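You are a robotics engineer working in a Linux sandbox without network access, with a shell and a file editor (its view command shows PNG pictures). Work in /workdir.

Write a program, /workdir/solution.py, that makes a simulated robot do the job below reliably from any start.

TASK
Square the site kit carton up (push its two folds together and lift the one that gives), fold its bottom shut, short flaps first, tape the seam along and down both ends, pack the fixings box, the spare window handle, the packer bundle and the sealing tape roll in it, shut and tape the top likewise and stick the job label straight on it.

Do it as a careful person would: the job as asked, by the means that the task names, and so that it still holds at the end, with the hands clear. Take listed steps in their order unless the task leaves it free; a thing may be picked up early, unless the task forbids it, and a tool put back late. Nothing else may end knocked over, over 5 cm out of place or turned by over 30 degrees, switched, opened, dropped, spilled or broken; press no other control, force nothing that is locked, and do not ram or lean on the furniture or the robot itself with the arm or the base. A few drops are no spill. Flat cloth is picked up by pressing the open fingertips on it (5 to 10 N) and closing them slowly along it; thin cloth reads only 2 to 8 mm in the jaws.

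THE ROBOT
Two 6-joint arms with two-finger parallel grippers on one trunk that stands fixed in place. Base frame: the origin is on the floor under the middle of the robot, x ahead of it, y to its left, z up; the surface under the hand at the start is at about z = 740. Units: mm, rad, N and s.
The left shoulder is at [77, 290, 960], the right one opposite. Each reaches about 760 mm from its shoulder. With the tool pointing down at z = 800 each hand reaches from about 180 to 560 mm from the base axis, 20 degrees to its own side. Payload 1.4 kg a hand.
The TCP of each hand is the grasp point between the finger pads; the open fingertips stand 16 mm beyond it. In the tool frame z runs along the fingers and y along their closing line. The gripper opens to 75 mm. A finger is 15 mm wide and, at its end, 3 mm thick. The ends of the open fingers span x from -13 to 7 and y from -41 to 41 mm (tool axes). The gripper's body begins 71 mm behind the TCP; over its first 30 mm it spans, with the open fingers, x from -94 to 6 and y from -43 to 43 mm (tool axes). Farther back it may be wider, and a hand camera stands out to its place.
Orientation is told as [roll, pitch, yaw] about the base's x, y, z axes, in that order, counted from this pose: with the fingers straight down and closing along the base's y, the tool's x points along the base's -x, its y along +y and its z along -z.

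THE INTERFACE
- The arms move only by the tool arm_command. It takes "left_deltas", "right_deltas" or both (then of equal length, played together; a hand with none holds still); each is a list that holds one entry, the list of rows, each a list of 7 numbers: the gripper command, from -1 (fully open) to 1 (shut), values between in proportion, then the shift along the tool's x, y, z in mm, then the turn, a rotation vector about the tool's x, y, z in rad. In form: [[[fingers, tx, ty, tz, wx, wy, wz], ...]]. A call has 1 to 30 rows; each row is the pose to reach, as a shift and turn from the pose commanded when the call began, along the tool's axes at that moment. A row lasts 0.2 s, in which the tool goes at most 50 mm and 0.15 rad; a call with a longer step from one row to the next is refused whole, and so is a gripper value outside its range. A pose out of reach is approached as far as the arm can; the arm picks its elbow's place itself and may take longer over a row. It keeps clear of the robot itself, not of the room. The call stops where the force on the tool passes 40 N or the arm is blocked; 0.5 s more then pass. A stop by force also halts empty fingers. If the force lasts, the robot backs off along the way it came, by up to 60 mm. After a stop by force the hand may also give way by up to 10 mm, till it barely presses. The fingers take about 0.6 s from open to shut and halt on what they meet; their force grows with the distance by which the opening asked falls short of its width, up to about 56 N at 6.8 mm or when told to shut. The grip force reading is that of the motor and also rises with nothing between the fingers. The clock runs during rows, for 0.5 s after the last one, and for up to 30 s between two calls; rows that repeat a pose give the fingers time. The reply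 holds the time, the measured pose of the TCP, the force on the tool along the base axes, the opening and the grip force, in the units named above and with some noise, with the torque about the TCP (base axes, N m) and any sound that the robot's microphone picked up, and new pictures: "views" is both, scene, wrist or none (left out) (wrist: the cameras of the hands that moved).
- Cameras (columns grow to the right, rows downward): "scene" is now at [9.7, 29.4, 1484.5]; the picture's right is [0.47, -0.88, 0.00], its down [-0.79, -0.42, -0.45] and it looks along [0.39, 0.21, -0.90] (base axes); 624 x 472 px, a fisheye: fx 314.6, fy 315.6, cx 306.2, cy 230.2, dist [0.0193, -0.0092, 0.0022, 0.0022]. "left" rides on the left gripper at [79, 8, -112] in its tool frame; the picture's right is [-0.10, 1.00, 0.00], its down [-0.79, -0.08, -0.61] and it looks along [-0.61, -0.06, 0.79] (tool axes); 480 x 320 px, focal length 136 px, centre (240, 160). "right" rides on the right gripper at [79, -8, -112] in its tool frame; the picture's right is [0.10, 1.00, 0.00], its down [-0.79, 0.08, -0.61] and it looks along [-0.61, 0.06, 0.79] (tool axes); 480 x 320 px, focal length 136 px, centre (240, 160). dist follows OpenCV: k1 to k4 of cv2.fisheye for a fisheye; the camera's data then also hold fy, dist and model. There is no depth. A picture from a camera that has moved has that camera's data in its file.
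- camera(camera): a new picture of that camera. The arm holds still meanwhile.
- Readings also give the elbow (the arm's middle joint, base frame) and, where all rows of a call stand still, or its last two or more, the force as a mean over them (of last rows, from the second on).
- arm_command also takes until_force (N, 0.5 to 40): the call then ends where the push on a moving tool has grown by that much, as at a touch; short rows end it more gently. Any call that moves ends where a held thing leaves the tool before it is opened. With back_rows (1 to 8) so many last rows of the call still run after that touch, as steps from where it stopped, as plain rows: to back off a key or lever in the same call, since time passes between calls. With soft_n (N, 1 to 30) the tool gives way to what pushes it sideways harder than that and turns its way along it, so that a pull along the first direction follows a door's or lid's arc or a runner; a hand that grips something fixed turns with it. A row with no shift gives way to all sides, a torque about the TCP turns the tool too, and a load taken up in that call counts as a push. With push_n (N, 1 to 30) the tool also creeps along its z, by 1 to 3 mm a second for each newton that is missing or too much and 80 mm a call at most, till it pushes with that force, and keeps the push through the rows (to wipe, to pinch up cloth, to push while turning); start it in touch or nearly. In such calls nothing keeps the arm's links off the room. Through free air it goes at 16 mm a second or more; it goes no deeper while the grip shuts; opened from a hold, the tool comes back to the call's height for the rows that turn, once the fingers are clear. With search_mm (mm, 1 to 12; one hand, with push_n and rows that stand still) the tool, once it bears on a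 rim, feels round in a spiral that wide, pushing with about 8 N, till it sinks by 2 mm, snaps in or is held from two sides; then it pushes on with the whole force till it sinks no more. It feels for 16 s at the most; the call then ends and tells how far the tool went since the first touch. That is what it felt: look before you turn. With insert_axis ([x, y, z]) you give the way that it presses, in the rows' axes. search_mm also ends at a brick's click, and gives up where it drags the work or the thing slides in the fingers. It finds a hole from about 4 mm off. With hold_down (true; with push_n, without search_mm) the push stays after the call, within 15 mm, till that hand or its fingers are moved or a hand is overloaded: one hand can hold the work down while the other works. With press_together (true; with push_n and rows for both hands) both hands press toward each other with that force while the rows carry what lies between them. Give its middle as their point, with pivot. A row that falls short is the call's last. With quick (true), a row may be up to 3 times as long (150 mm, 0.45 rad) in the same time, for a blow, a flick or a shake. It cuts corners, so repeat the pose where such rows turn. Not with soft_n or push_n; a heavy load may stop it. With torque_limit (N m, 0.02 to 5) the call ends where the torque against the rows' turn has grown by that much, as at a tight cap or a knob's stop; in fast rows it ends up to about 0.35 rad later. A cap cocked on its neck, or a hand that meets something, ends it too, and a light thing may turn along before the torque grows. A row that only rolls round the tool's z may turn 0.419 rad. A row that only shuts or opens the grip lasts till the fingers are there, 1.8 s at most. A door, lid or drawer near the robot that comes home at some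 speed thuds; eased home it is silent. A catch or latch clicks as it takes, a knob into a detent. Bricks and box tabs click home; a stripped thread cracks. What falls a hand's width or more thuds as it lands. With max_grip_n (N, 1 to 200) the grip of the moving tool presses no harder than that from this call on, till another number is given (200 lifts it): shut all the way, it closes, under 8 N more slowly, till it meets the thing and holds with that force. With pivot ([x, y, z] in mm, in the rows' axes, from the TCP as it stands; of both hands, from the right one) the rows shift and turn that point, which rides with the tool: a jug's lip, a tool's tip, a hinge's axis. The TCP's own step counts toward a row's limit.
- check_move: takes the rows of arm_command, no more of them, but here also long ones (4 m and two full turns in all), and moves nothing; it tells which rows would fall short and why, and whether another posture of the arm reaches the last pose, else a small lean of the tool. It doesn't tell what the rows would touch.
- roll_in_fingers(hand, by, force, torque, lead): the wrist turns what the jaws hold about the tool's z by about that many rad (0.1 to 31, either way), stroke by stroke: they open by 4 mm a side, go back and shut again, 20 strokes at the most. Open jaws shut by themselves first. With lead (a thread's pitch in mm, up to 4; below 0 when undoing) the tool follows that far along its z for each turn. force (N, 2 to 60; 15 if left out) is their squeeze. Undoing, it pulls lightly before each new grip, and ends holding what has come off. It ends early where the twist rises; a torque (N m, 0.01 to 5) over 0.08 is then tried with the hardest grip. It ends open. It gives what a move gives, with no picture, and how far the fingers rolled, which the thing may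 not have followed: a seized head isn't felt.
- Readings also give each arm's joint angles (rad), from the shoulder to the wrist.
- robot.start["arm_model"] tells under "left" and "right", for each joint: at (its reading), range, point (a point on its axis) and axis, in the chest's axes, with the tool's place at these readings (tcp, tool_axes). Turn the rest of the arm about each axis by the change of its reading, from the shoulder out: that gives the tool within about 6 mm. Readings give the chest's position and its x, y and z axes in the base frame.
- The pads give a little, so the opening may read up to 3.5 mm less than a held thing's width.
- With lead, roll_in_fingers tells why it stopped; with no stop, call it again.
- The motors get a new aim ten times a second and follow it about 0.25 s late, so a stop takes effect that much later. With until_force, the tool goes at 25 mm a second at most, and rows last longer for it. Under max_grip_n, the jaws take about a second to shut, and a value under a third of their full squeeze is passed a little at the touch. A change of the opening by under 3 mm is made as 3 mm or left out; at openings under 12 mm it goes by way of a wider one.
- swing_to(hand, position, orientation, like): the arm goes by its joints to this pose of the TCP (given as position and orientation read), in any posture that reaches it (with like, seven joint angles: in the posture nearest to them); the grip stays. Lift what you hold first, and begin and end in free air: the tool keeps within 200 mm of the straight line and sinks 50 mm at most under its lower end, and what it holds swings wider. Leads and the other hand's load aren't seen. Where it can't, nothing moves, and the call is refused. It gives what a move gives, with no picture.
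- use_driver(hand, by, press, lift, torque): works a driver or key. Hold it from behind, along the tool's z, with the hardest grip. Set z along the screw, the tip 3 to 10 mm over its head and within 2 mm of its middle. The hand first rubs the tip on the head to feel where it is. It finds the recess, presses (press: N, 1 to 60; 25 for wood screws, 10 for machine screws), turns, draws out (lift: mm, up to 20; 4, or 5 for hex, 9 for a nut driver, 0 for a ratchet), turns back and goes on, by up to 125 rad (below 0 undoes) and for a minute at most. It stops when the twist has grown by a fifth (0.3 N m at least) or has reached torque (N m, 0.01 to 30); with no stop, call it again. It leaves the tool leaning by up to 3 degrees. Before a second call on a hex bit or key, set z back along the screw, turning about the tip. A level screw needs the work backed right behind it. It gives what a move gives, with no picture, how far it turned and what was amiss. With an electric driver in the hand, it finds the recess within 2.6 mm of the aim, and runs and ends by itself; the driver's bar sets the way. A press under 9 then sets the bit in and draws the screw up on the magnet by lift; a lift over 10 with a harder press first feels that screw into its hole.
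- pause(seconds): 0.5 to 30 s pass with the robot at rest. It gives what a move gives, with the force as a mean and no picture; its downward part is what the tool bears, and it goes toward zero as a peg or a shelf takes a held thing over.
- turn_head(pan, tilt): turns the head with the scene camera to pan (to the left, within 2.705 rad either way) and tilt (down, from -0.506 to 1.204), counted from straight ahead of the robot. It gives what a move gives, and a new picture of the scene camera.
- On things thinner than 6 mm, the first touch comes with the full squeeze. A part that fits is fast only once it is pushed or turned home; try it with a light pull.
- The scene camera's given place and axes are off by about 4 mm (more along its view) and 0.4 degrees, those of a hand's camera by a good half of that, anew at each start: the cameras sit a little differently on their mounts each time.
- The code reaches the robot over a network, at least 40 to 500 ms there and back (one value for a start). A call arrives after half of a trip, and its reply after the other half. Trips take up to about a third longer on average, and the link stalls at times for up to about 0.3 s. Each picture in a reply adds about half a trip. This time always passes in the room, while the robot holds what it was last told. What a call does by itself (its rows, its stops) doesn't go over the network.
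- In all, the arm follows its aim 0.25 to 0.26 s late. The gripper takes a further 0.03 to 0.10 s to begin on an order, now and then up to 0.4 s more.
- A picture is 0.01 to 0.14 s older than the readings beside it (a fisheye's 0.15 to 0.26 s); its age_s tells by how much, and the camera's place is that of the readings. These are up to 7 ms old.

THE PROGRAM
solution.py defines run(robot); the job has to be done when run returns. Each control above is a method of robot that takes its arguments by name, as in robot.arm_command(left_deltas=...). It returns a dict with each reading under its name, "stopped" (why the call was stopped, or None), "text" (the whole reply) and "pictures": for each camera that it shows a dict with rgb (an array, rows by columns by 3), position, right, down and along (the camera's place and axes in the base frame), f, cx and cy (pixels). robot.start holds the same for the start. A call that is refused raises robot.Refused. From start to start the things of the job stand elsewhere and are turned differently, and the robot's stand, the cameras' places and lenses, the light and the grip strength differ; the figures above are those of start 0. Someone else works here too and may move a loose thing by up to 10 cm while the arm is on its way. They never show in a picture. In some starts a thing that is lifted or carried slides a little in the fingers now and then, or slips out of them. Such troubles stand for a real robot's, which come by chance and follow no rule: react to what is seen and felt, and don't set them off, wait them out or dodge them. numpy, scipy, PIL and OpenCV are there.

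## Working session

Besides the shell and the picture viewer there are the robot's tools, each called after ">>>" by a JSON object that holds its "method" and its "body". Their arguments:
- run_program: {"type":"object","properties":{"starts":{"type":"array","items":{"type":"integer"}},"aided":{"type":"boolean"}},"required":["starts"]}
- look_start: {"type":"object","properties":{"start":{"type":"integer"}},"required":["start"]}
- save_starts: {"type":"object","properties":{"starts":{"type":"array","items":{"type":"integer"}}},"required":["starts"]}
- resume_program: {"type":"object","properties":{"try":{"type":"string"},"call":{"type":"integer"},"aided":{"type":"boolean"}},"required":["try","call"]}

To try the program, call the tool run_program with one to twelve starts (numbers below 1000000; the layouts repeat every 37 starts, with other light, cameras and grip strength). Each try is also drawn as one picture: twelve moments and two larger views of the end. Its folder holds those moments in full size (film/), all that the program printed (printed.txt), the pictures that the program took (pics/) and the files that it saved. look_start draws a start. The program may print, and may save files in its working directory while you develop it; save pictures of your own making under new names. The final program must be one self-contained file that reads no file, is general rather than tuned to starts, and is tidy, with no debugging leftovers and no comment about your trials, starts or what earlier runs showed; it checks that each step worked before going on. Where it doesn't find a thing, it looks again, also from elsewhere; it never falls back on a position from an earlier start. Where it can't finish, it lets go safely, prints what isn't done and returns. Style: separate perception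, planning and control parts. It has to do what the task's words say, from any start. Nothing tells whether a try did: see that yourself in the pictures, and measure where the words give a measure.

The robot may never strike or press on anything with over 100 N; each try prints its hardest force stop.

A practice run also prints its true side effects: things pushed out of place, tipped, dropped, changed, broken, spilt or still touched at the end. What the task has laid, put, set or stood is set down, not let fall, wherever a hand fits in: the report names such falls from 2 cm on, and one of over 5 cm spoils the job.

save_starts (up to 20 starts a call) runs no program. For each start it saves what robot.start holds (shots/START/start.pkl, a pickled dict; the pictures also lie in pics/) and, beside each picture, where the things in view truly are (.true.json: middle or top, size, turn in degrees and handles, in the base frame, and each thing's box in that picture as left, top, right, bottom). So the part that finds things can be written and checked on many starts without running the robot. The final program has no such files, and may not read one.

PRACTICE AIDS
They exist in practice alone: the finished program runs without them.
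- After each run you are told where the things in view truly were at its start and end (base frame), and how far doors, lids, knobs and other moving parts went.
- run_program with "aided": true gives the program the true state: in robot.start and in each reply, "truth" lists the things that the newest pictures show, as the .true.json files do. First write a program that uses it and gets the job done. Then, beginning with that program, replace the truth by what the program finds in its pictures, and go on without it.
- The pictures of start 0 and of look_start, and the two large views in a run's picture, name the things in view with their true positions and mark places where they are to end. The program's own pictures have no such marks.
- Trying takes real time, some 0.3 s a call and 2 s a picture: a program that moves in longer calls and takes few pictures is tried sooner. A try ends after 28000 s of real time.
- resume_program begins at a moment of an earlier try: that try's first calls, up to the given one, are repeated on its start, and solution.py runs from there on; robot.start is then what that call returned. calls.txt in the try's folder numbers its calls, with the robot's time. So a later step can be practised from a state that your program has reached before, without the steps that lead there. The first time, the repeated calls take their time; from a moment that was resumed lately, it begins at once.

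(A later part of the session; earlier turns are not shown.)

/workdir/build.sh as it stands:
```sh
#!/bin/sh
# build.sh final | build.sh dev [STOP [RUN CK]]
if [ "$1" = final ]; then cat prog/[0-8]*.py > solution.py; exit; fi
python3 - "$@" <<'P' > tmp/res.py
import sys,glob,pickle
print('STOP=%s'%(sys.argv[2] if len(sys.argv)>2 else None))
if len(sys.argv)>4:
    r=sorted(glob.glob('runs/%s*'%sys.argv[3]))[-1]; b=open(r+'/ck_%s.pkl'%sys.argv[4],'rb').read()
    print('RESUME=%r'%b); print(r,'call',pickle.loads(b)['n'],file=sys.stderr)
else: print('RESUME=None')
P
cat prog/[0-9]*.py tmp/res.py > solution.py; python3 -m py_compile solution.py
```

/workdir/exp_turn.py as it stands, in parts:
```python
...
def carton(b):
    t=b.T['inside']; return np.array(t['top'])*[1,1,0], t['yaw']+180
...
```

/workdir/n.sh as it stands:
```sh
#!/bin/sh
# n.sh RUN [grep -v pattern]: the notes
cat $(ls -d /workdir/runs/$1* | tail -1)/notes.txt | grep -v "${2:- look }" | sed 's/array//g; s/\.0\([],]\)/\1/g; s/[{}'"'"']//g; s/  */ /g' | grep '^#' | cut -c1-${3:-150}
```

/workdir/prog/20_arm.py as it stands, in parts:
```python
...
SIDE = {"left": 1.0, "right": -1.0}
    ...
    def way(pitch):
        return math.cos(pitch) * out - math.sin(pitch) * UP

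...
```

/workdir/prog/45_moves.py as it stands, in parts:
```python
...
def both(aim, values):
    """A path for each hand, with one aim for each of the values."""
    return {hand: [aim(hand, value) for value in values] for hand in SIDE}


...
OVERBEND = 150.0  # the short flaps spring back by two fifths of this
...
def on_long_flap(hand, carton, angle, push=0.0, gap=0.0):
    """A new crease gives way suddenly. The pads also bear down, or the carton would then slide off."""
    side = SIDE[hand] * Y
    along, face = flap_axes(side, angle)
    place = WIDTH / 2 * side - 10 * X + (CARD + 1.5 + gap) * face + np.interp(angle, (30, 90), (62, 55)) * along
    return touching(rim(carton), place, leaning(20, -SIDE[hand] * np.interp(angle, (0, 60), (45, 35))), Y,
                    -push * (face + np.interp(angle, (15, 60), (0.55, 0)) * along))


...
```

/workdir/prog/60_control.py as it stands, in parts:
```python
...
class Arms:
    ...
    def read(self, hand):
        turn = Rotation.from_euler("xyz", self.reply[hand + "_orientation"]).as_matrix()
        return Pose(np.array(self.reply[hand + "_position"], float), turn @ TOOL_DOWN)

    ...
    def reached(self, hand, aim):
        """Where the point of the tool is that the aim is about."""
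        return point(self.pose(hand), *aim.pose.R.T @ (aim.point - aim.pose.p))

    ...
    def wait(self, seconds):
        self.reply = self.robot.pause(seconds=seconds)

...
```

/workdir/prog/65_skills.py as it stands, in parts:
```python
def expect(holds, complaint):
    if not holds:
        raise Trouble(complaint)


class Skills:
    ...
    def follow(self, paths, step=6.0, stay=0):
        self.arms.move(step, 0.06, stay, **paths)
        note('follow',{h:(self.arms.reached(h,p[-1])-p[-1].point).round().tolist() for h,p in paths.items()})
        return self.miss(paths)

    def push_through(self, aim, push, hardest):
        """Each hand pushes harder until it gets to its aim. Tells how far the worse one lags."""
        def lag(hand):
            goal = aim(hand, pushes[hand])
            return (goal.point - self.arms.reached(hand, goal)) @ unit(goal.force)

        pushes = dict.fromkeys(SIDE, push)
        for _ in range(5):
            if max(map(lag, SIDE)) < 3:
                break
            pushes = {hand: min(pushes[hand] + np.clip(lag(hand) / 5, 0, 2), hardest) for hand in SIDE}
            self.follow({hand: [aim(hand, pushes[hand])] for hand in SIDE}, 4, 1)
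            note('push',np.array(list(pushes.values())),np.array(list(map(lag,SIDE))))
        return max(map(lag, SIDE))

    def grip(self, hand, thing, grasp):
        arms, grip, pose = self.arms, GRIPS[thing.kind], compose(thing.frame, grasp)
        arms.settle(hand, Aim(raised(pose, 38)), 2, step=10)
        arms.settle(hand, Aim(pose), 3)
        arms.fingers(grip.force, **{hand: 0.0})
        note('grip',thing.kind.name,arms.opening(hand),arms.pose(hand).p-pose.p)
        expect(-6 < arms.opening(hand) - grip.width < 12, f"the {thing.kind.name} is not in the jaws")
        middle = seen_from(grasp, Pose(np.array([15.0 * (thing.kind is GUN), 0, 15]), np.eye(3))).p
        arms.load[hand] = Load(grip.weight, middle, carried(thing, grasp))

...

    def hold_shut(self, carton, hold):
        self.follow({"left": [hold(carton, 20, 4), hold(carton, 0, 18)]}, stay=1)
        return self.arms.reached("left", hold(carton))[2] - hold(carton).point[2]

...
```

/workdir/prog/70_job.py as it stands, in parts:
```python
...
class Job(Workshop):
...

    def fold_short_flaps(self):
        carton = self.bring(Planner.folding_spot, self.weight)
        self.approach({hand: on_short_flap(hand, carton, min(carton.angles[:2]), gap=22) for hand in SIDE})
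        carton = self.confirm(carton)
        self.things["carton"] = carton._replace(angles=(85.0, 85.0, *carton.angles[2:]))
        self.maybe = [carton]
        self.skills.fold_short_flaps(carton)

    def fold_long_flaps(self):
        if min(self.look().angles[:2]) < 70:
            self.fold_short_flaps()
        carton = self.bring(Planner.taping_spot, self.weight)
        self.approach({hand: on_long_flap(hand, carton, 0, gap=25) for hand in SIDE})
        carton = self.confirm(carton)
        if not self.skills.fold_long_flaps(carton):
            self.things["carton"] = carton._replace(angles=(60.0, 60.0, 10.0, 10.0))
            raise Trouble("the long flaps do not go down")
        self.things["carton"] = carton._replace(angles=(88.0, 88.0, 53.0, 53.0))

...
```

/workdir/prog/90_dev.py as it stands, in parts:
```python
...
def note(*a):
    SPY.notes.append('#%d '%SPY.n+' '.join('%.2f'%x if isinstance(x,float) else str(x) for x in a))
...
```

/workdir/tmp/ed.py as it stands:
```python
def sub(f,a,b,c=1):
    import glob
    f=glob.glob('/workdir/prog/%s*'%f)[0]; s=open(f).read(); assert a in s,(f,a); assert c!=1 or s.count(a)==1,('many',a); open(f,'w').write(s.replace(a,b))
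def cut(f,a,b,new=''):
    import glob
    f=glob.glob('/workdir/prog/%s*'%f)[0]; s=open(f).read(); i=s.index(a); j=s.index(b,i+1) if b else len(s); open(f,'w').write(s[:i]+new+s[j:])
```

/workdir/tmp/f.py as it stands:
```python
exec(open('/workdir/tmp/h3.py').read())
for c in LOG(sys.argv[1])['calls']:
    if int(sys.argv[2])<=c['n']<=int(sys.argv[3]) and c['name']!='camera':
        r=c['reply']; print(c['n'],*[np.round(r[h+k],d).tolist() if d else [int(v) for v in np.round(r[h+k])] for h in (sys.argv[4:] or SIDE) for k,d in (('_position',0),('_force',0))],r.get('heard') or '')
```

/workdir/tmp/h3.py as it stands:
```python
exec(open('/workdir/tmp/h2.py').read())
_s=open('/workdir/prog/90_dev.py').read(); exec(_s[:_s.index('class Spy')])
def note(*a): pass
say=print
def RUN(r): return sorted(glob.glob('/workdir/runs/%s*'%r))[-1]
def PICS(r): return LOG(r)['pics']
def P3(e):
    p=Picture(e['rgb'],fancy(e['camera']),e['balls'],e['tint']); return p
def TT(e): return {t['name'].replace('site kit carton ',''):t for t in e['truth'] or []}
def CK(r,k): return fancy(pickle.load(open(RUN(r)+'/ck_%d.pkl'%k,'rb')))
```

View /workdir/tmp/m.png

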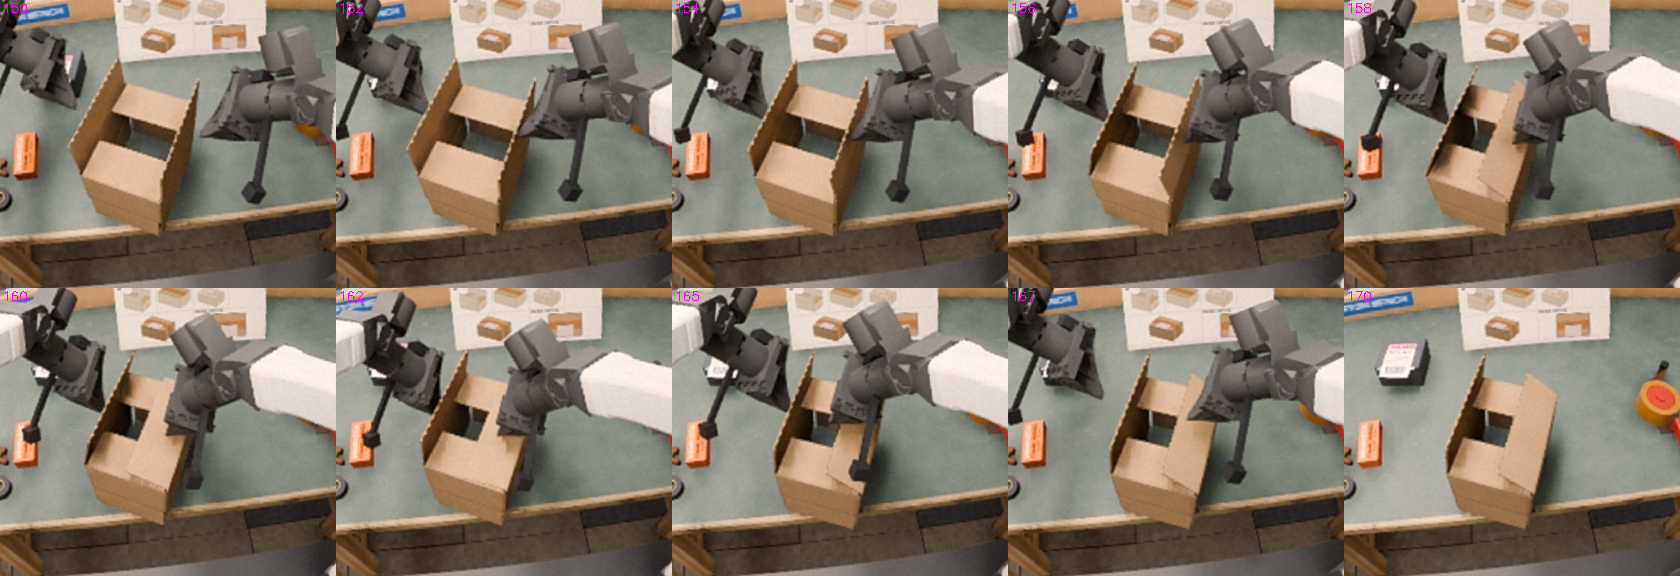

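```bash
cd /workdir; cat > tmp/e.py <<'E'
exec(open('/workdir/tmp/ed.py').read())
sub('45','np.interp(angle, (15, 60), (0.55, 0))','np.interp(angle, (0, 8, 20, 60), (0, 0.5, 0.5, 0))')
cut('65','    def push_through','    def grip(')
cut('65','    def fold_short_flaps','    def hold_shut','''    def bend_flaps(self, on_flap, carton, angles, seconds):
        """Takes a pair of flaps through some angles, each hand pushing as hard as its flap needs,
        and keeps them so while the creases set. Tells whether they went all the way."""
        def lag(hand, angle):
            aim, off = on_flap(hand, carton, angle), on_flap(hand, carton, angle, gap=1.0)
            return (aim.point - self.arms.reached(hand, aim)) @ (aim.point - off.point)

        pushes, back = dict.fromkeys(SIDE, 2.5), []
        for angle in angles:
            for _ in range(6):
                self.follow({hand: [on_flap(hand, carton, angle, pushes[hand])] for hand in SIDE}, 4, 1)
                note('bend',angle,np.array(list(pushes.values())),np.array([lag(h,angle) for h in SIDE]))
                for hand in SIDE:
                    pushes[hand] = np.clip(pushes[hand] + np.clip(lag(hand, angle) / 7, -1.5, 1.5), 1.5, 10)
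                worst = max(lag(hand, angle) for hand in SIDE)
                if worst < 5:
                    break
            back.insert(0, angle - 10)
            if worst > 15:
                break
        else:
            self.arms.wait(seconds)
        self.follow(both(lambda hand, angle: on_flap(hand, carton, angle, gap=18),
                         [angle for angle in back if angle > 0.25 * back[0]] or [0]), 8)
        return worst <= 15

''')
sub('70','''        self.skills.fold_short_flaps(carton)
''','''        angles = np.linspace(min(carton.angles[:2]), OVERBEND, 13)
        expect(self.skills.bend_flaps(on_short_flap, carton, angles, 30), "the short flaps do not go down")
''')
sub('70','self.skills.fold_long_flaps(carton)','self.skills.bend_flaps(on_long_flap, carton, (0, 8, 16, 24, 34, 46, 60, 75, 90), 10)')
E
python3 tmp/e.py; ./build.sh dev 6 061 4
```

```text
runs/061_start3 call 124
```

>>> {"method": "resume_program", "body": {"try": "061_start3", "call": 124, "aided": true}}

```text
start 3: the program ran to its end; ended at 492 s after 69 calls; force stops 0; side effects: none; picture: runs/063_start3/film.png
truly, at the start (base frame, mm): fixings box middle [391.0, 160.0, 756.0], turned 27.0 degrees; site kit carton inside top [413.0, -34.0, 818.0], turned -91.0 degrees; spare window handle middle [500.0, 365.0, 749.0], turned 68.0 degrees; packer bundle middle [597.0, 163.0, 752.0], turned 154.0 degrees; sealing tape roll middle [398.0, 319.0, 750.0], turned -102.0 degrees; job label middle [707.0, 185.0, 815.0], turned -100.0 degrees; site kit carton front bottom flap middle [369.0, -33.0, 742.0], turned to 0.0 degrees (shut 90.0, open 0.0); site kit carton left bottom flap middle [373.0, 2.0, 748.0], turned to 0.0 degrees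 (shut 90.0, open 0.0); site kit carton back bottom flap middle [367.0, -183.0, 751.0], turned to 0.0 degrees (shut 90.0, open 0.0); site kit carton left wall middle [456.0, 1.0, 748.0], turned to 2.0 degrees (shut 90.0, open 0.0); site kit carton back wall middle [453.0, -184.0, 751.0], turned to 178.0 degrees (shut 90.0, open 0.0); site kit carton front top flap middle [541.0, -35.0, 742.0], turned to 0.0 degrees (shut 90.0, open 0.0); site kit carton left top flap middle [538.0, 0.0, 748.0], turned to 0.0 degrees (shut 90.0, open 0.0); site kit carton back top flap middle [540.0, -185.0, 751.0], turned to 0.0 degrees (shut 90.0, open 0.0)
truly, at the end (base frame, mm): site kit carton middle [374.0, -74.0, 864.0], turned -19.0 degrees; fixings box middle [503.0, 258.0, 756.0], turned 2.0 degrees; site kit carton inside top [399.0, -2.0, 906.0], turned -19.0 degrees; spare window handle middle [500.0, 365.0, 749.0], turned 68.0 degrees; packer bundle middle [372.0, 398.0, 752.0], turned -171.0 degrees; sealing tape roll middle [398.0, 319.0, 750.0], turned -102.0 degrees; job label middle [707.0, 185.0, 815.0], turned -100.0 degrees
truly, parts that move: site kit carton front bottom flap turns from 90 (shut) to 0 (open) degrees: 0 at the start, 0 to 9.8 on the way, 1.3 at the end; site kit carton left bottom flap turns from 90 (shut) to 0 (open) degrees: 0 at the start, 0 to 87.6 on the way, 86.8 at the end; site kit carton back bottom flap turns from 90 (shut) to 0 (open) degrees: 0 at the start, -5.1 to 20.8 on the way, 7.9 at the end; site kit carton left wall turns from 90 (shut) to 0 (open) degrees: 2 at the start, 2 to 88.5 on the way, 88 at the end; site kit carton back wall turns from 90 (shut) to 0 (open) degrees: 178 at the start, 91.5 to 178 on the way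, 92 at the end; site kit carton front top flap turns from 90 (shut) to 0 (open) degrees: 0 at the start, 0 to 1.8 on the way, 1.4 at the end; site kit carton left top flap turns from 90 (shut) to 0 (open) degrees: 0 at the start, 0 to 0.2 on the way, 0.2 at the end; site kit carton back top flap turns from 90 (shut) to 0 (open) degrees: 0 at the start, -0.8 to 1.5 on the way, -0.8 at the end
#193 TROUBLE the carton is not seen
#193 FAILED in 6 tape the bottom Trouble('the carton is not seen')
  File "solution.py", line 31, in option_or
```

```bash
cd /workdir; ./n.sh 063 | grep -v "Trace\|find" | tail -48 | paste - - | sed 's/follow//' | cut -c1-130; python3 tmp/f.py 063 151 175; ls runs/063_start3/film
```

```text
#159  left: [4, 11, -15], right: [-14, -14, -24]	#159 bend 24 [4.9 7.7] [4.9 6.7]
#160  left: [4, 11, -15], right: [-14, -14, -24]	#160 bend 24 [5.6 8.7] [4.2 6.5]
#161  left: [3, 10, -16], right: [-14, -13, -25]	#161 bend 24 [6.2 9.6] [3.4 6.3]
#162  left: [3, 10, -16], right: [-14, -13, -25]	#162 bend 24 [ 6.6 10. ] [3.2 6.3]
#163  left: [3, 10, -16], right: [-14, -13, -25]	#163 bend 24 [ 7.1 10. ] [3. 6.3]
#164  left: [3, 10, -16], right: [-14, -13, -25]	#164 bend 24 [ 7.5 10. ] [2.9 6.3]
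#165  left: [7, 19, -21], right: [-24, -24, -37]	#165 bend 34 [ 8. 10.] [4.7 5.2]
#166  left: [6, 19, -21], right: [-24, -24, -37]	#166 bend 34 [ 8.6 10. ] [4.5 5.2]
#167  left: [6, 19, -21], right: [-24, -24, -37]	#167 bend 34 [ 9.3 10. ] [4.4 5.2]
#168  left: [6, 19, -22], right: [-24, -24, -37]	#168 bend 34 [ 9.9 10. ] [4.2 5.2]
#169  left: [6, 19, -22], right: [-24, -24, -37]	#169 bend 34 [10. 10.] [4.1 5.2]
#170  left: [6, 18, -22], right: [-24, -24, -37]	#170 bend 34 [10. 10.] [4. 5.2]
#171  left: [9, 25, -17], right: [-28, -35, -40]	#171 bend 46 [10. 10.] [6.6 1.6]
#172  left: [9, 25, -17], right: [-28, -35, -40]	#172 bend 46 [10. 10.] [6.5 1.6]
#173  left: [9, 25, -17], right: [-28, -35, -40]	#173 bend 46 [10. 10.] [6.5 1.5]
#174  left: [9, 25, -17], right: [-28, -35, -40]	#174 bend 46 [10. 10.] [6.3 1.5]
#175  left: [9, 25, -17], right: [-28, -35, -40]	#175 bend 46 [10. 10.] [6.3 1.5]
#176  left: [9, 25, -17], right: [-28, -35, -40]	#176 bend 46 [10. 10.] [6.2 1.5]
#177  left: [14, 31, -15], right: [-35, -44, -43]	#177 bend 60 [10. 10.] [ 4.5 -9.8]
#178  left: [21, 44, -18], right: [-37, -48, -29]	#178 bend 75 [10. 8.6] [ -5.1 -13.4]
#179  left: [22, 45, -8], right: [-39, -51, -39]	#179 bend 90 [9.3 7.1] [ -8.2 -38.9]
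#181  left: [26, 31, -13], right: [-28, -41, -43]	#183 follow left: [13, 14, -4], right: [-14, -19, -22]
#185  left: [3, 3, -3], right: [-6, -7, -9]	#186 == 5 fold the bottom long flaps cpu 2.40 clock 476.00
#193 TROUBLE the carton is not seen	#193 FAILED in 6 tape the bottom Trouble(the carton is not seen)
151 [432, 71, 991] [4, 0, 1] [362, -89, 1001] [-2, -2, -1] 
152 [432, 68, 988] [2, 2, 1] [364, -86, 992] [-3, -3, 0] 
153 [431, 64, 984] [3, 4, -1] [366, -82, 987] [-3, -4, 0] 
154 [431, 63, 984] [5, 4, 3] [366, -82, 986] [-3, -5, 0] 
155 [430, 62, 984] [3, 4, 1] [365, -81, 985] [-3, -4, 0] 
156 [430, 62, 984] [0, 4, -1] [365, -81, 984] [-2, -4, 0] 
157 [429, 61, 984] [4, 4, 1] [365, -81, 983] [-2, -4, 1] 
158 [429, 61, 984] [3, 4, 0] [365, -81, 983] [-3, -6, 2] 
159 [428, 59, 978] [4, 4, 2] [363, -78, 971] [-4, -6, 2] 
160 [428, 58, 978] [3, 5, 1] [363, -78, 971] [-2, -7, 2] 
161 [428, 58, 978] [6, 5, 4] [363, -78, 971] [-4, -8, 4] 
162 [428, 57, 978] [5, 5, 3] [363, -78, 971] [-3, -8, 3] 
163 [428, 57, 977] [4, 5, 3] [363, -78, 971] [-4, -7, 4] 
164 [428, 57, 977] [3, 6, 4] [363, -78, 971] [-2, -6, 4] 
165 [427, 56, 968] [6, 7, 5] [358, -78, 953] [-4, -9, 2] 
166 [427, 56, 968] [5, 8, 4] [358, -78, 953] [-3, -9, 3] 
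167 [427, 56, 968] [6, 8, 5] [358, -78, 953] [-5, -8, 2] 
168 [427, 56, 967] [6, 8, 4] [358, -78, 953] [-4, -10, 1] 
169 [427, 56, 967] [6, 8, 5] [358, -78, 953] [-5, -8, 2] 
170 [427, 56, 967] [6, 8, 4] [358, -78, 953] [-5, -9, 2] 
171 [426, 52, 964] [6, 9, 8] [358, -78, 942] [-5, -10, 3] 
172 [426, 52, 964] [6, 9, 6] [358, -78, 942] [-5, -11, 2] 
173 [426, 52, 964] [5, 8, 7] [358, -78, 942] [-6, -10, 4] 
174 [425, 52, 964] [6, 10, 8] [358, -78, 942] [-4, -11, 3] 
175 [425, 52, 964] [6, 9, 7] [358, -78, 942] [-5, -10, 3] 
00_347s.png
01_360s.png
02_373s.png
03_410s.png
04_422s.png
05_470s.png
06_473s.png
07_476s.png
08_487s.png
09_489s.png
10_492s.png
11_492s.png
```

View /workdir/runs/063_start3/film.png

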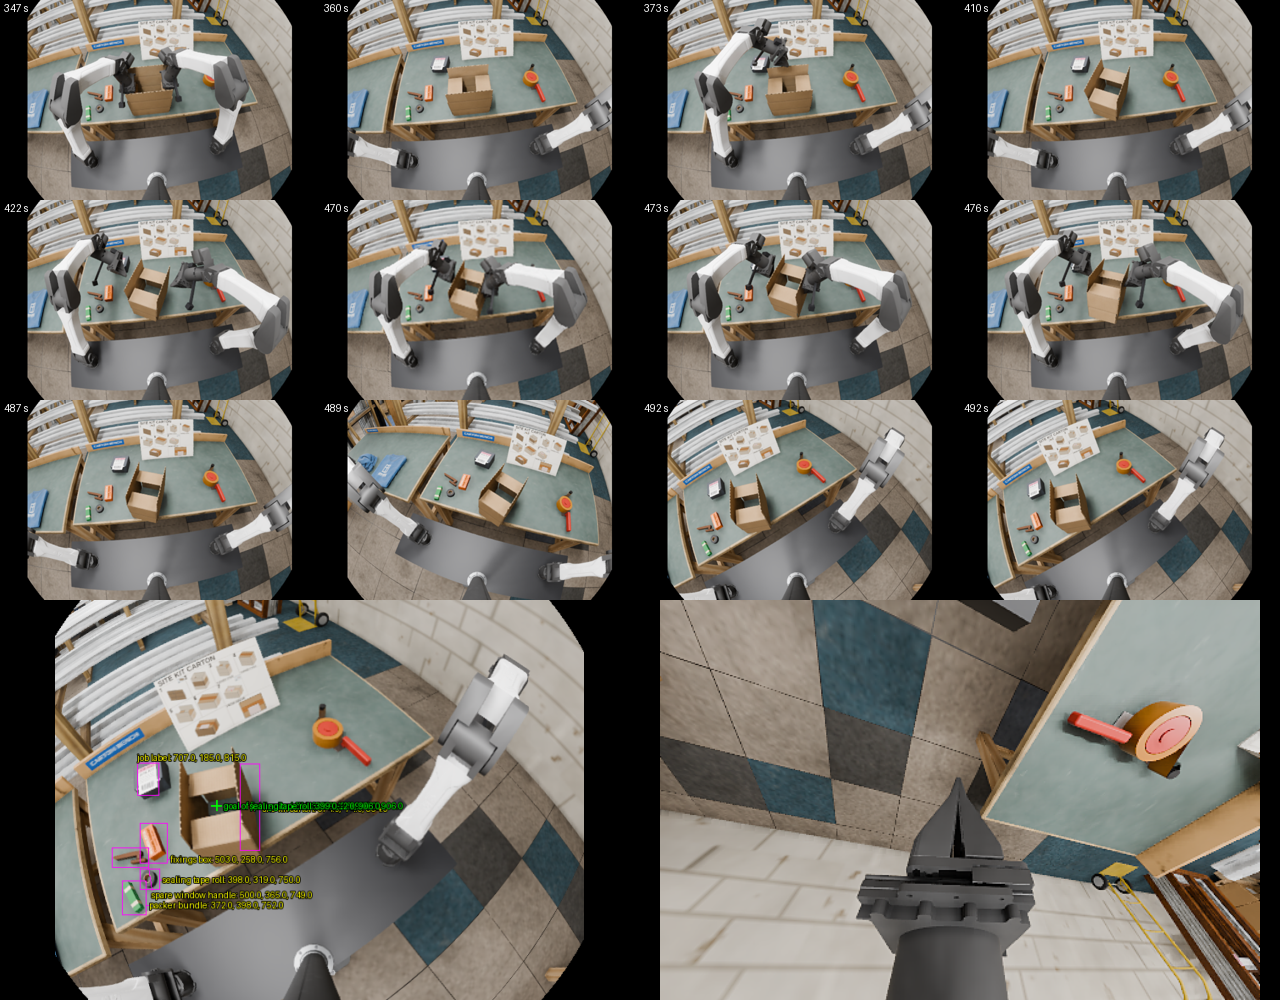

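```bash
cd /workdir; sed -n '/^def refine/,/^def find_bench/p' prog/40_camera.py
```

```text
def refine(pictures, thing, others, shift=12.0, turn=8.0):
    """The thing where the pictures show it, from a fair guess, and how well it fits there."""
    def changed(values):
        return Thing(thing.kind, Spot(*values[:3]), tuple(values[3:]))

    def scene(camera):
        return lambda values: (camera, changed(values).solids())

    fold = 0.1 if thing.kind is LYING and thing.angles[0] < 5 else 8.0
    fit = fit_outlines([(p, scene(p.camera), solids_of(others)) for p in pictures],
                       [*thing.spot, *thing.angles],
                       [shift, shift, 1e-3 if thing.kind.yaws == ROUND else turn] + [fold] * len(thing.angles),
                       (9, 6, 4, 3, 3) if pictures[0].camera.distortion else (15, 9, 6, 4, 3))
    return changed(fit.values), fit


CELL = 4.0


def cast(solids, eye, z, origin, size):
    """Masks, by colour, of the shadows that solids throw from the eye onto a level grid."""
    masks = {}
    for colour, points in solids:
        shadow = eye[:2] + (points[:, :2] - eye[:2]) * (z - eye[2]) / (points[:, 2:] - eye[2])
        hull = cv2.convexHull(np.round((shadow - origin)[:, ::-1] * 16 / CELL).astype(np.int32))
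        for mask in masks.values():
            cv2.fillConvexPoly(mask, hull, 0.0, shift=4)
        cv2.fillConvexPoly(masks.setdefault(colour, np.zeros(size, np.float32)), hull, 1.0, shift=4)
    return masks


def search(picture, thing, others, bench, radius, yaws):
    """The likeliest place of a thing within a radius: its colours, with the bench around them."""
    eye = picture.camera.pose.p
    points = np.vstack([solid.points for solid in thing.solids()])
    z, here = points[:, 2].mean(), np.array(thing.spot[:2])
    half = int((1.25 * np.linalg.norm(points[:, :2] - here, axis=1).max() + 30) / CELL)
    steps = np.arange(-half - int(radius / CELL), half + int(radius / CELL) + 1) * CELL
    grid = level_grid(here[0] + steps, here[1] + steps, z)
    taken = sum(cast(solids_of(others), eye, z, grid[0, 0, :2], grid.shape[:2]).values(),
                np.zeros(grid.shape[:2], np.float32))
    known = picture.shows(grid) & (cv2.dilate(taken, np.ones((3, 3))) == 0)
    pixels = picture.camera.project(grid)

    def seen(colour, otherwise):
        match = np.clip(sample(picture.colours[colour], pixels), 0, 1)
        return np.where(known, match, otherwise).astype(np.float32)

    inside = {colour: seen(colour, 0.25) for colour, _ in thing.solids()}
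    around = seen("bench", 0.6)
    off_bench = overhang(bench, grid[half:-half, half:-half]) > 0
    best = (-1.0, None)
    for yaw in yaws:
        turned = thing.moved(thing.spot._replace(yaw=yaw))
        masks = cast(turned.solids(), eye, z, here - half * CELL, (2 * half + 1,) * 2)
        whole = sum(masks.values())
        ring = cv2.dilate(whole, np.ones((7, 7))) - cv2.dilate(whole, np.ones((3, 3)))
        score = cv2.matchTemplate(around, ring / ring.sum(), cv2.TM_CCORR)
        for colour, mask in masks.items():
            score += 1.5 * cv2.matchTemplate(inside[colour], mask / whole.sum(), cv2.TM_CCORR)
        score[off_bench] = 0
        cell = np.array(np.unravel_index(score.argmax(), score.shape))
        if score.max() > best[0]:
            best = score.max(), Spot(*(here + (cell - int(radius / CELL)) * CELL), yaw)
    return thing.moved(best[1]), best[0] / 2.5


def find_bench(picture):
```

```bash
cd /workdir; sed -n '/^def find_bench/,$p' prog/40_camera.py; sed -n '/^class Outline/,/^def refine/p' prog/40_camera.py
```

```text
def find_bench(picture):
    """The bench by its front and left rim; its known size also sets the head camera right."""
    grid = level_grid(np.arange(100, 1100, CELL), np.arange(-900, 760, CELL), TABLE)
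    green = sample(picture.colours["bench"], picture.camera.project(grid)) > 0.5
    _, regions = cv2.connectedComponents(cv2.morphologyEx(green.astype(np.uint8), cv2.MORPH_OPEN,
                                                          np.ones((4, 4))), connectivity=4)
    ahead = regions[np.abs(grid[..., 1]) < 250]
    top = grid[regions == np.bincount(ahead[ahead > 0], minlength=2).argmax()]
    front, left = np.percentile(top[:, 0], 1) - 5, np.percentile(top[:, 1], 99) + 8
    camera = picture.camera

    def scene(values):
        eye = Pose(camera.pose.p + values[3] * UP, rotation([*values[4:], 0]) @ camera.pose.R)
        return camera.at(eye), Thing(BENCH, Spot(*values[:3])).solids()

    guess = [front + BENCH_DEPTH / 2, left - BENCH_WIDTH / 2, 0, 0, 0, 0]
    fit = fit_outlines([(picture, scene, [])], guess, [20, 20, 3, 7, 0.008, 0.008], (12, 8, 5, 3, 3))
    picture.camera = scene(fit.values)[0]
    return Thing(BENCH, Spot(*fit.values[:3])), fit


def fit_hand(hand, sightings, things):
    """A hand's calibration from its pictures of known things.

    A sighting is a picture, the joint readings and the camera's pose on the tool.
    """
    def scene(camera, q, on_tool, solids):
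        def seen(values):
            calibration = Calibration.of(values)
            eye = compose(compose(calibration.tool(hand, q), on_tool), calibration.mount)
            return camera.at(eye), solids
        return seen

    views = [(picture, scene(picture.camera, q, on_tool, thing.solids()),
              solids_of(other for other in things if other is not thing and other.kind is not BENCH))
             for picture, q, on_tool in sightings for thing in things if thing.kind is not LEAFLET]
    fit = fit_outlines(views, np.zeros(15), Calibration.SPREAD, (22, 16, 10, 6, 4, 3))
    return Calibration.of(fit.values), fit


def slots_favour(picture, flat):
    """How much darker the flat carton is where its slots should be than where they would be
    if it lay the other way round."""
    def darkest(x):
        places = np.array([[point(flat.frame, x + dx, side * y, 8) for dx in range(-12, 13, 2)]
                           for side in (-1, 1) for y in range(55, 116, 4)])
        light = sample(picture.light, picture.camera.project(places))[picture.shows(places).all(1)]
        return np.mean(np.median(light, axis=1) - light.min(axis=1)) if len(light) else 0.0

    return darkest(WIDTH - LENGTH / 2) - darkest(LENGTH / 2)


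def turned_round(flat):
    return flat.moved(Spot(*point(flat.frame, WIDTH, 0, 0)[:2], wrap(flat.spot.yaw + 180)))


def fits(fit):
    return fit.points >= 12 and fit.support >= 0.5


def find(picture, guesses, others, bench, radius, any_way=False):
    """The guess that the picture bears out best, moved by up to a radius, and its support."""
    best = Choice(0.0, None)
    for thing in guesses:
        yaws = thing.kind.yaws if any_way else thing.spot.yaw + np.arange(-40, 41, 8)
        score = 1.0
        for reach in (radius, 40) if radius > 200 else (radius,) if radius else ():
            thing, score = search(picture, thing, others, bench, reach, yaws)
        thing, fit = refine([picture], thing, others)
        note('find',thing.kind.name,radius,np.array(thing.spot),np.array(thing.angles),score,fit.support,fit.points)
        if fits(fit) and score > 0.45 and fit.support > best.merit:
            best = Choice(fit.support, thing)
        if best.merit > 0.93:
            break
    return best
class Outline:
    """Points along the outline of some solids as a picture shows them, each between two corners."""

    def __init__(self, picture, solids, others=()):
        eye = picture.camera.pose.p
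        points = np.vstack([solid.points for solid in solids])
        towards = -UP if eye[2] > points[:, 2].max() + 40 else unit(points.mean(0) - eye)
        axes = tool_axes(towards, np.array([0.6, 0.7, 0.4]))

        def flat(places):
            local = (places - eye) @ axes
            return (local[:, :2] / np.maximum(local[:, 2:], 1.0)).astype(np.float32)

        shapes = list(solids) + [s for s in others if np.all((s.points - eye) @ towards > 10)]
        hulls = [cv2.convexHull(flat(s.points), returnPoints=False)[:, 0] for s in shapes]
        firsts = np.cumsum([0] + [len(solid.points) for solid in solids])
        rows = []
        for k, (solid, hull) in enumerate(zip(solids, hulls)):
            for i, j in zip(hull + firsts[k], np.roll(hull, -1) + firsts[k]):
                seen = np.linalg.norm(cross(unit(points[i] - eye), unit(points[j] - eye)))
                count = int(seen * picture.camera.focal[0] / 2.5 + 0.7)
                rows += [(k, i, j, (n + 0.5) / count) for n in range(count)]
        rows = np.array(rows).reshape(-1, 4)
        self.solid, self.start, self.end = rows[:, :3].T.astype(int)
        self.share = rows[:, 3:]
        places = self.places(solids)
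        keep = picture.shows(places)
        far = [np.linalg.norm(s.points.mean(0) - eye) for s in shapes]
        for k, (shape, hull) in enumerate(zip(shapes, hulls)):
            alike = np.array([s.colour == shape.colour or (s.colour != "white" if k < len(solids) else
                                                         s.colour == "bench" or far[k] < far[n])
                              for n, s in enumerate(solids)])
            keep &= ~(alike[self.solid] & (self.solid != k) & within(
                flat(shape.points)[hull], flat(places), 2 / picture.camera.focal[0]))
        self.solid, self.start, self.end, self.share = (
            part[keep] for part in (self.solid, self.start, self.end, self.share))

    def places(self, solids, further=0.0):
        points = np.vstack([solid.points for solid in solids])
        return points[self.start] + (points[self.end] - points[self.start]) * (self.share + further)


def within(polygon, points, margin):
    edges = np.roll(polygon, -1, axis=0) - polygon
    outward = edges[:, ::-1] * (1, -1) / np.maximum(np.linalg.norm(edges, axis=1)[:, None], 1e-9)
    return np.all(points @ outward.T - (polygon * outward).sum(1) < margin, axis=1)


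def find_edges(picture, outline, solids, camera, reach):
    """For each point of an outline: the outward normal, the pixel along it where the solid's
    colour ends, and whether it clearly does."""
    pixels = camera.project(outline.places(solids))
    along = camera.project(outline.places(solids, 0.01)) - pixels
    normals = along[:, ::-1] * (1, -1) / np.maximum(np.linalg.norm(along, axis=1)[:, None], 1e-9)
    steps = np.arange(-reach - 4, reach + 4.1, 0.5)
    lines = pixels[:, None] + normals[:, None] * steps[:, None]
    match = np.zeros(lines.shape[:2], np.float32)
    for k in set(outline.solid):
        mine = outline.solid == k
        match[mine] = sample(picture.colours[solids[k].colour], lines[mine])
    kernel = np.array([[1, 1, 1, 1, 1, 0.5, 0, -0.5, -1, -1, -1, -1, -1]], np.float32) / 5.5
    fall = cv2.filter2D(np.clip(match, 0, 1), -1, kernel)
    best = (fall - 0.35 * (steps / (reach + 2)) ** 2)[:, 8:-8].argmax(axis=1) + 8
    change = np.gradient(sample(picture.rgb, lines), axis=1)
    change = (change ** 2).sum(axis=2) + 8 * ((change - change.mean(2, keepdims=True)) ** 2).sum(axis=2)
    steep, offset = change * np.maximum(-np.gradient(match, axis=1), 0) + 1e-9, steps[best]
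    for _ in range(2):
        weights = steep * (np.abs(steps - offset[:, None]) < 2.1)
        offset = weights @ steps / weights.sum(1)
    return normals, pixels + normals * offset[:, None], fall[np.arange(len(best)), best] > 0.35


Fit = namedtuple("Fit", "values support points")


def fit_outlines(views, guess, spread, reaches):
    """Adjusts values, which are known to about `spread`, until outlines lie on their edges.

    Each view is a picture, a function from the values to its camera and the solids, and the
    other solids about. The support is the share of outline points that end up on an edge.
    """
    guess, spread = np.array(guess, float), np.array(spread, float)
    values, misses, clear = guess.copy(), np.zeros(0), np.zeros(0, bool)
    for reach in reaches:
        slopes, misses, clear = [], [], []
        for picture, scene, others in views:
            camera, solids = scene(values)
            picture.camera = camera
            outline = Outline(picture, solids, others)
            if not len(outline.solid):
                continue
            normals, edges, found = find_edges(picture, outline, solids, camera, reach)
            offsets = []
            for change in (0, *np.diag(spread / 100)):
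                camera, solids = scene(values + change)
                offsets.append(((camera.project(outline.places(solids)) - edges) * normals).sum(1))
            slopes.append((np.array(offsets[1:]) - offsets[0]).T * 100)
            misses.append(offsets[0])
            clear.append(found)
        if not misses:
            return Fit(guess, 0.0, 0)
        slopes, misses, clear = np.vstack(slopes), np.hstack(misses), np.hstack(clear)
        step = np.zeros(len(values))
        for scale in np.geomspace(reach, max(reach / 5, 0.8), 5):
            weights = clear / (1 + ((misses + slopes @ step) / scale) ** 2) ** 2 / (4 + scale ** 2)
            step = np.linalg.solve((slopes.T * weights) @ slopes + np.eye(len(step)),
                                   (guess - values) / spread - (slopes.T * weights) @ misses)
        values, misses = values + step * spread, misses + slopes @ step
    return Fit(values, float(np.mean(clear & (np.abs(misses) < 1.6))), len(misses))


def solids_of(things):
    return [solid for thing in things for solid in thing.solids()]


def refine(pictures, thing, others, shift=12.0, turn=8.0):
```

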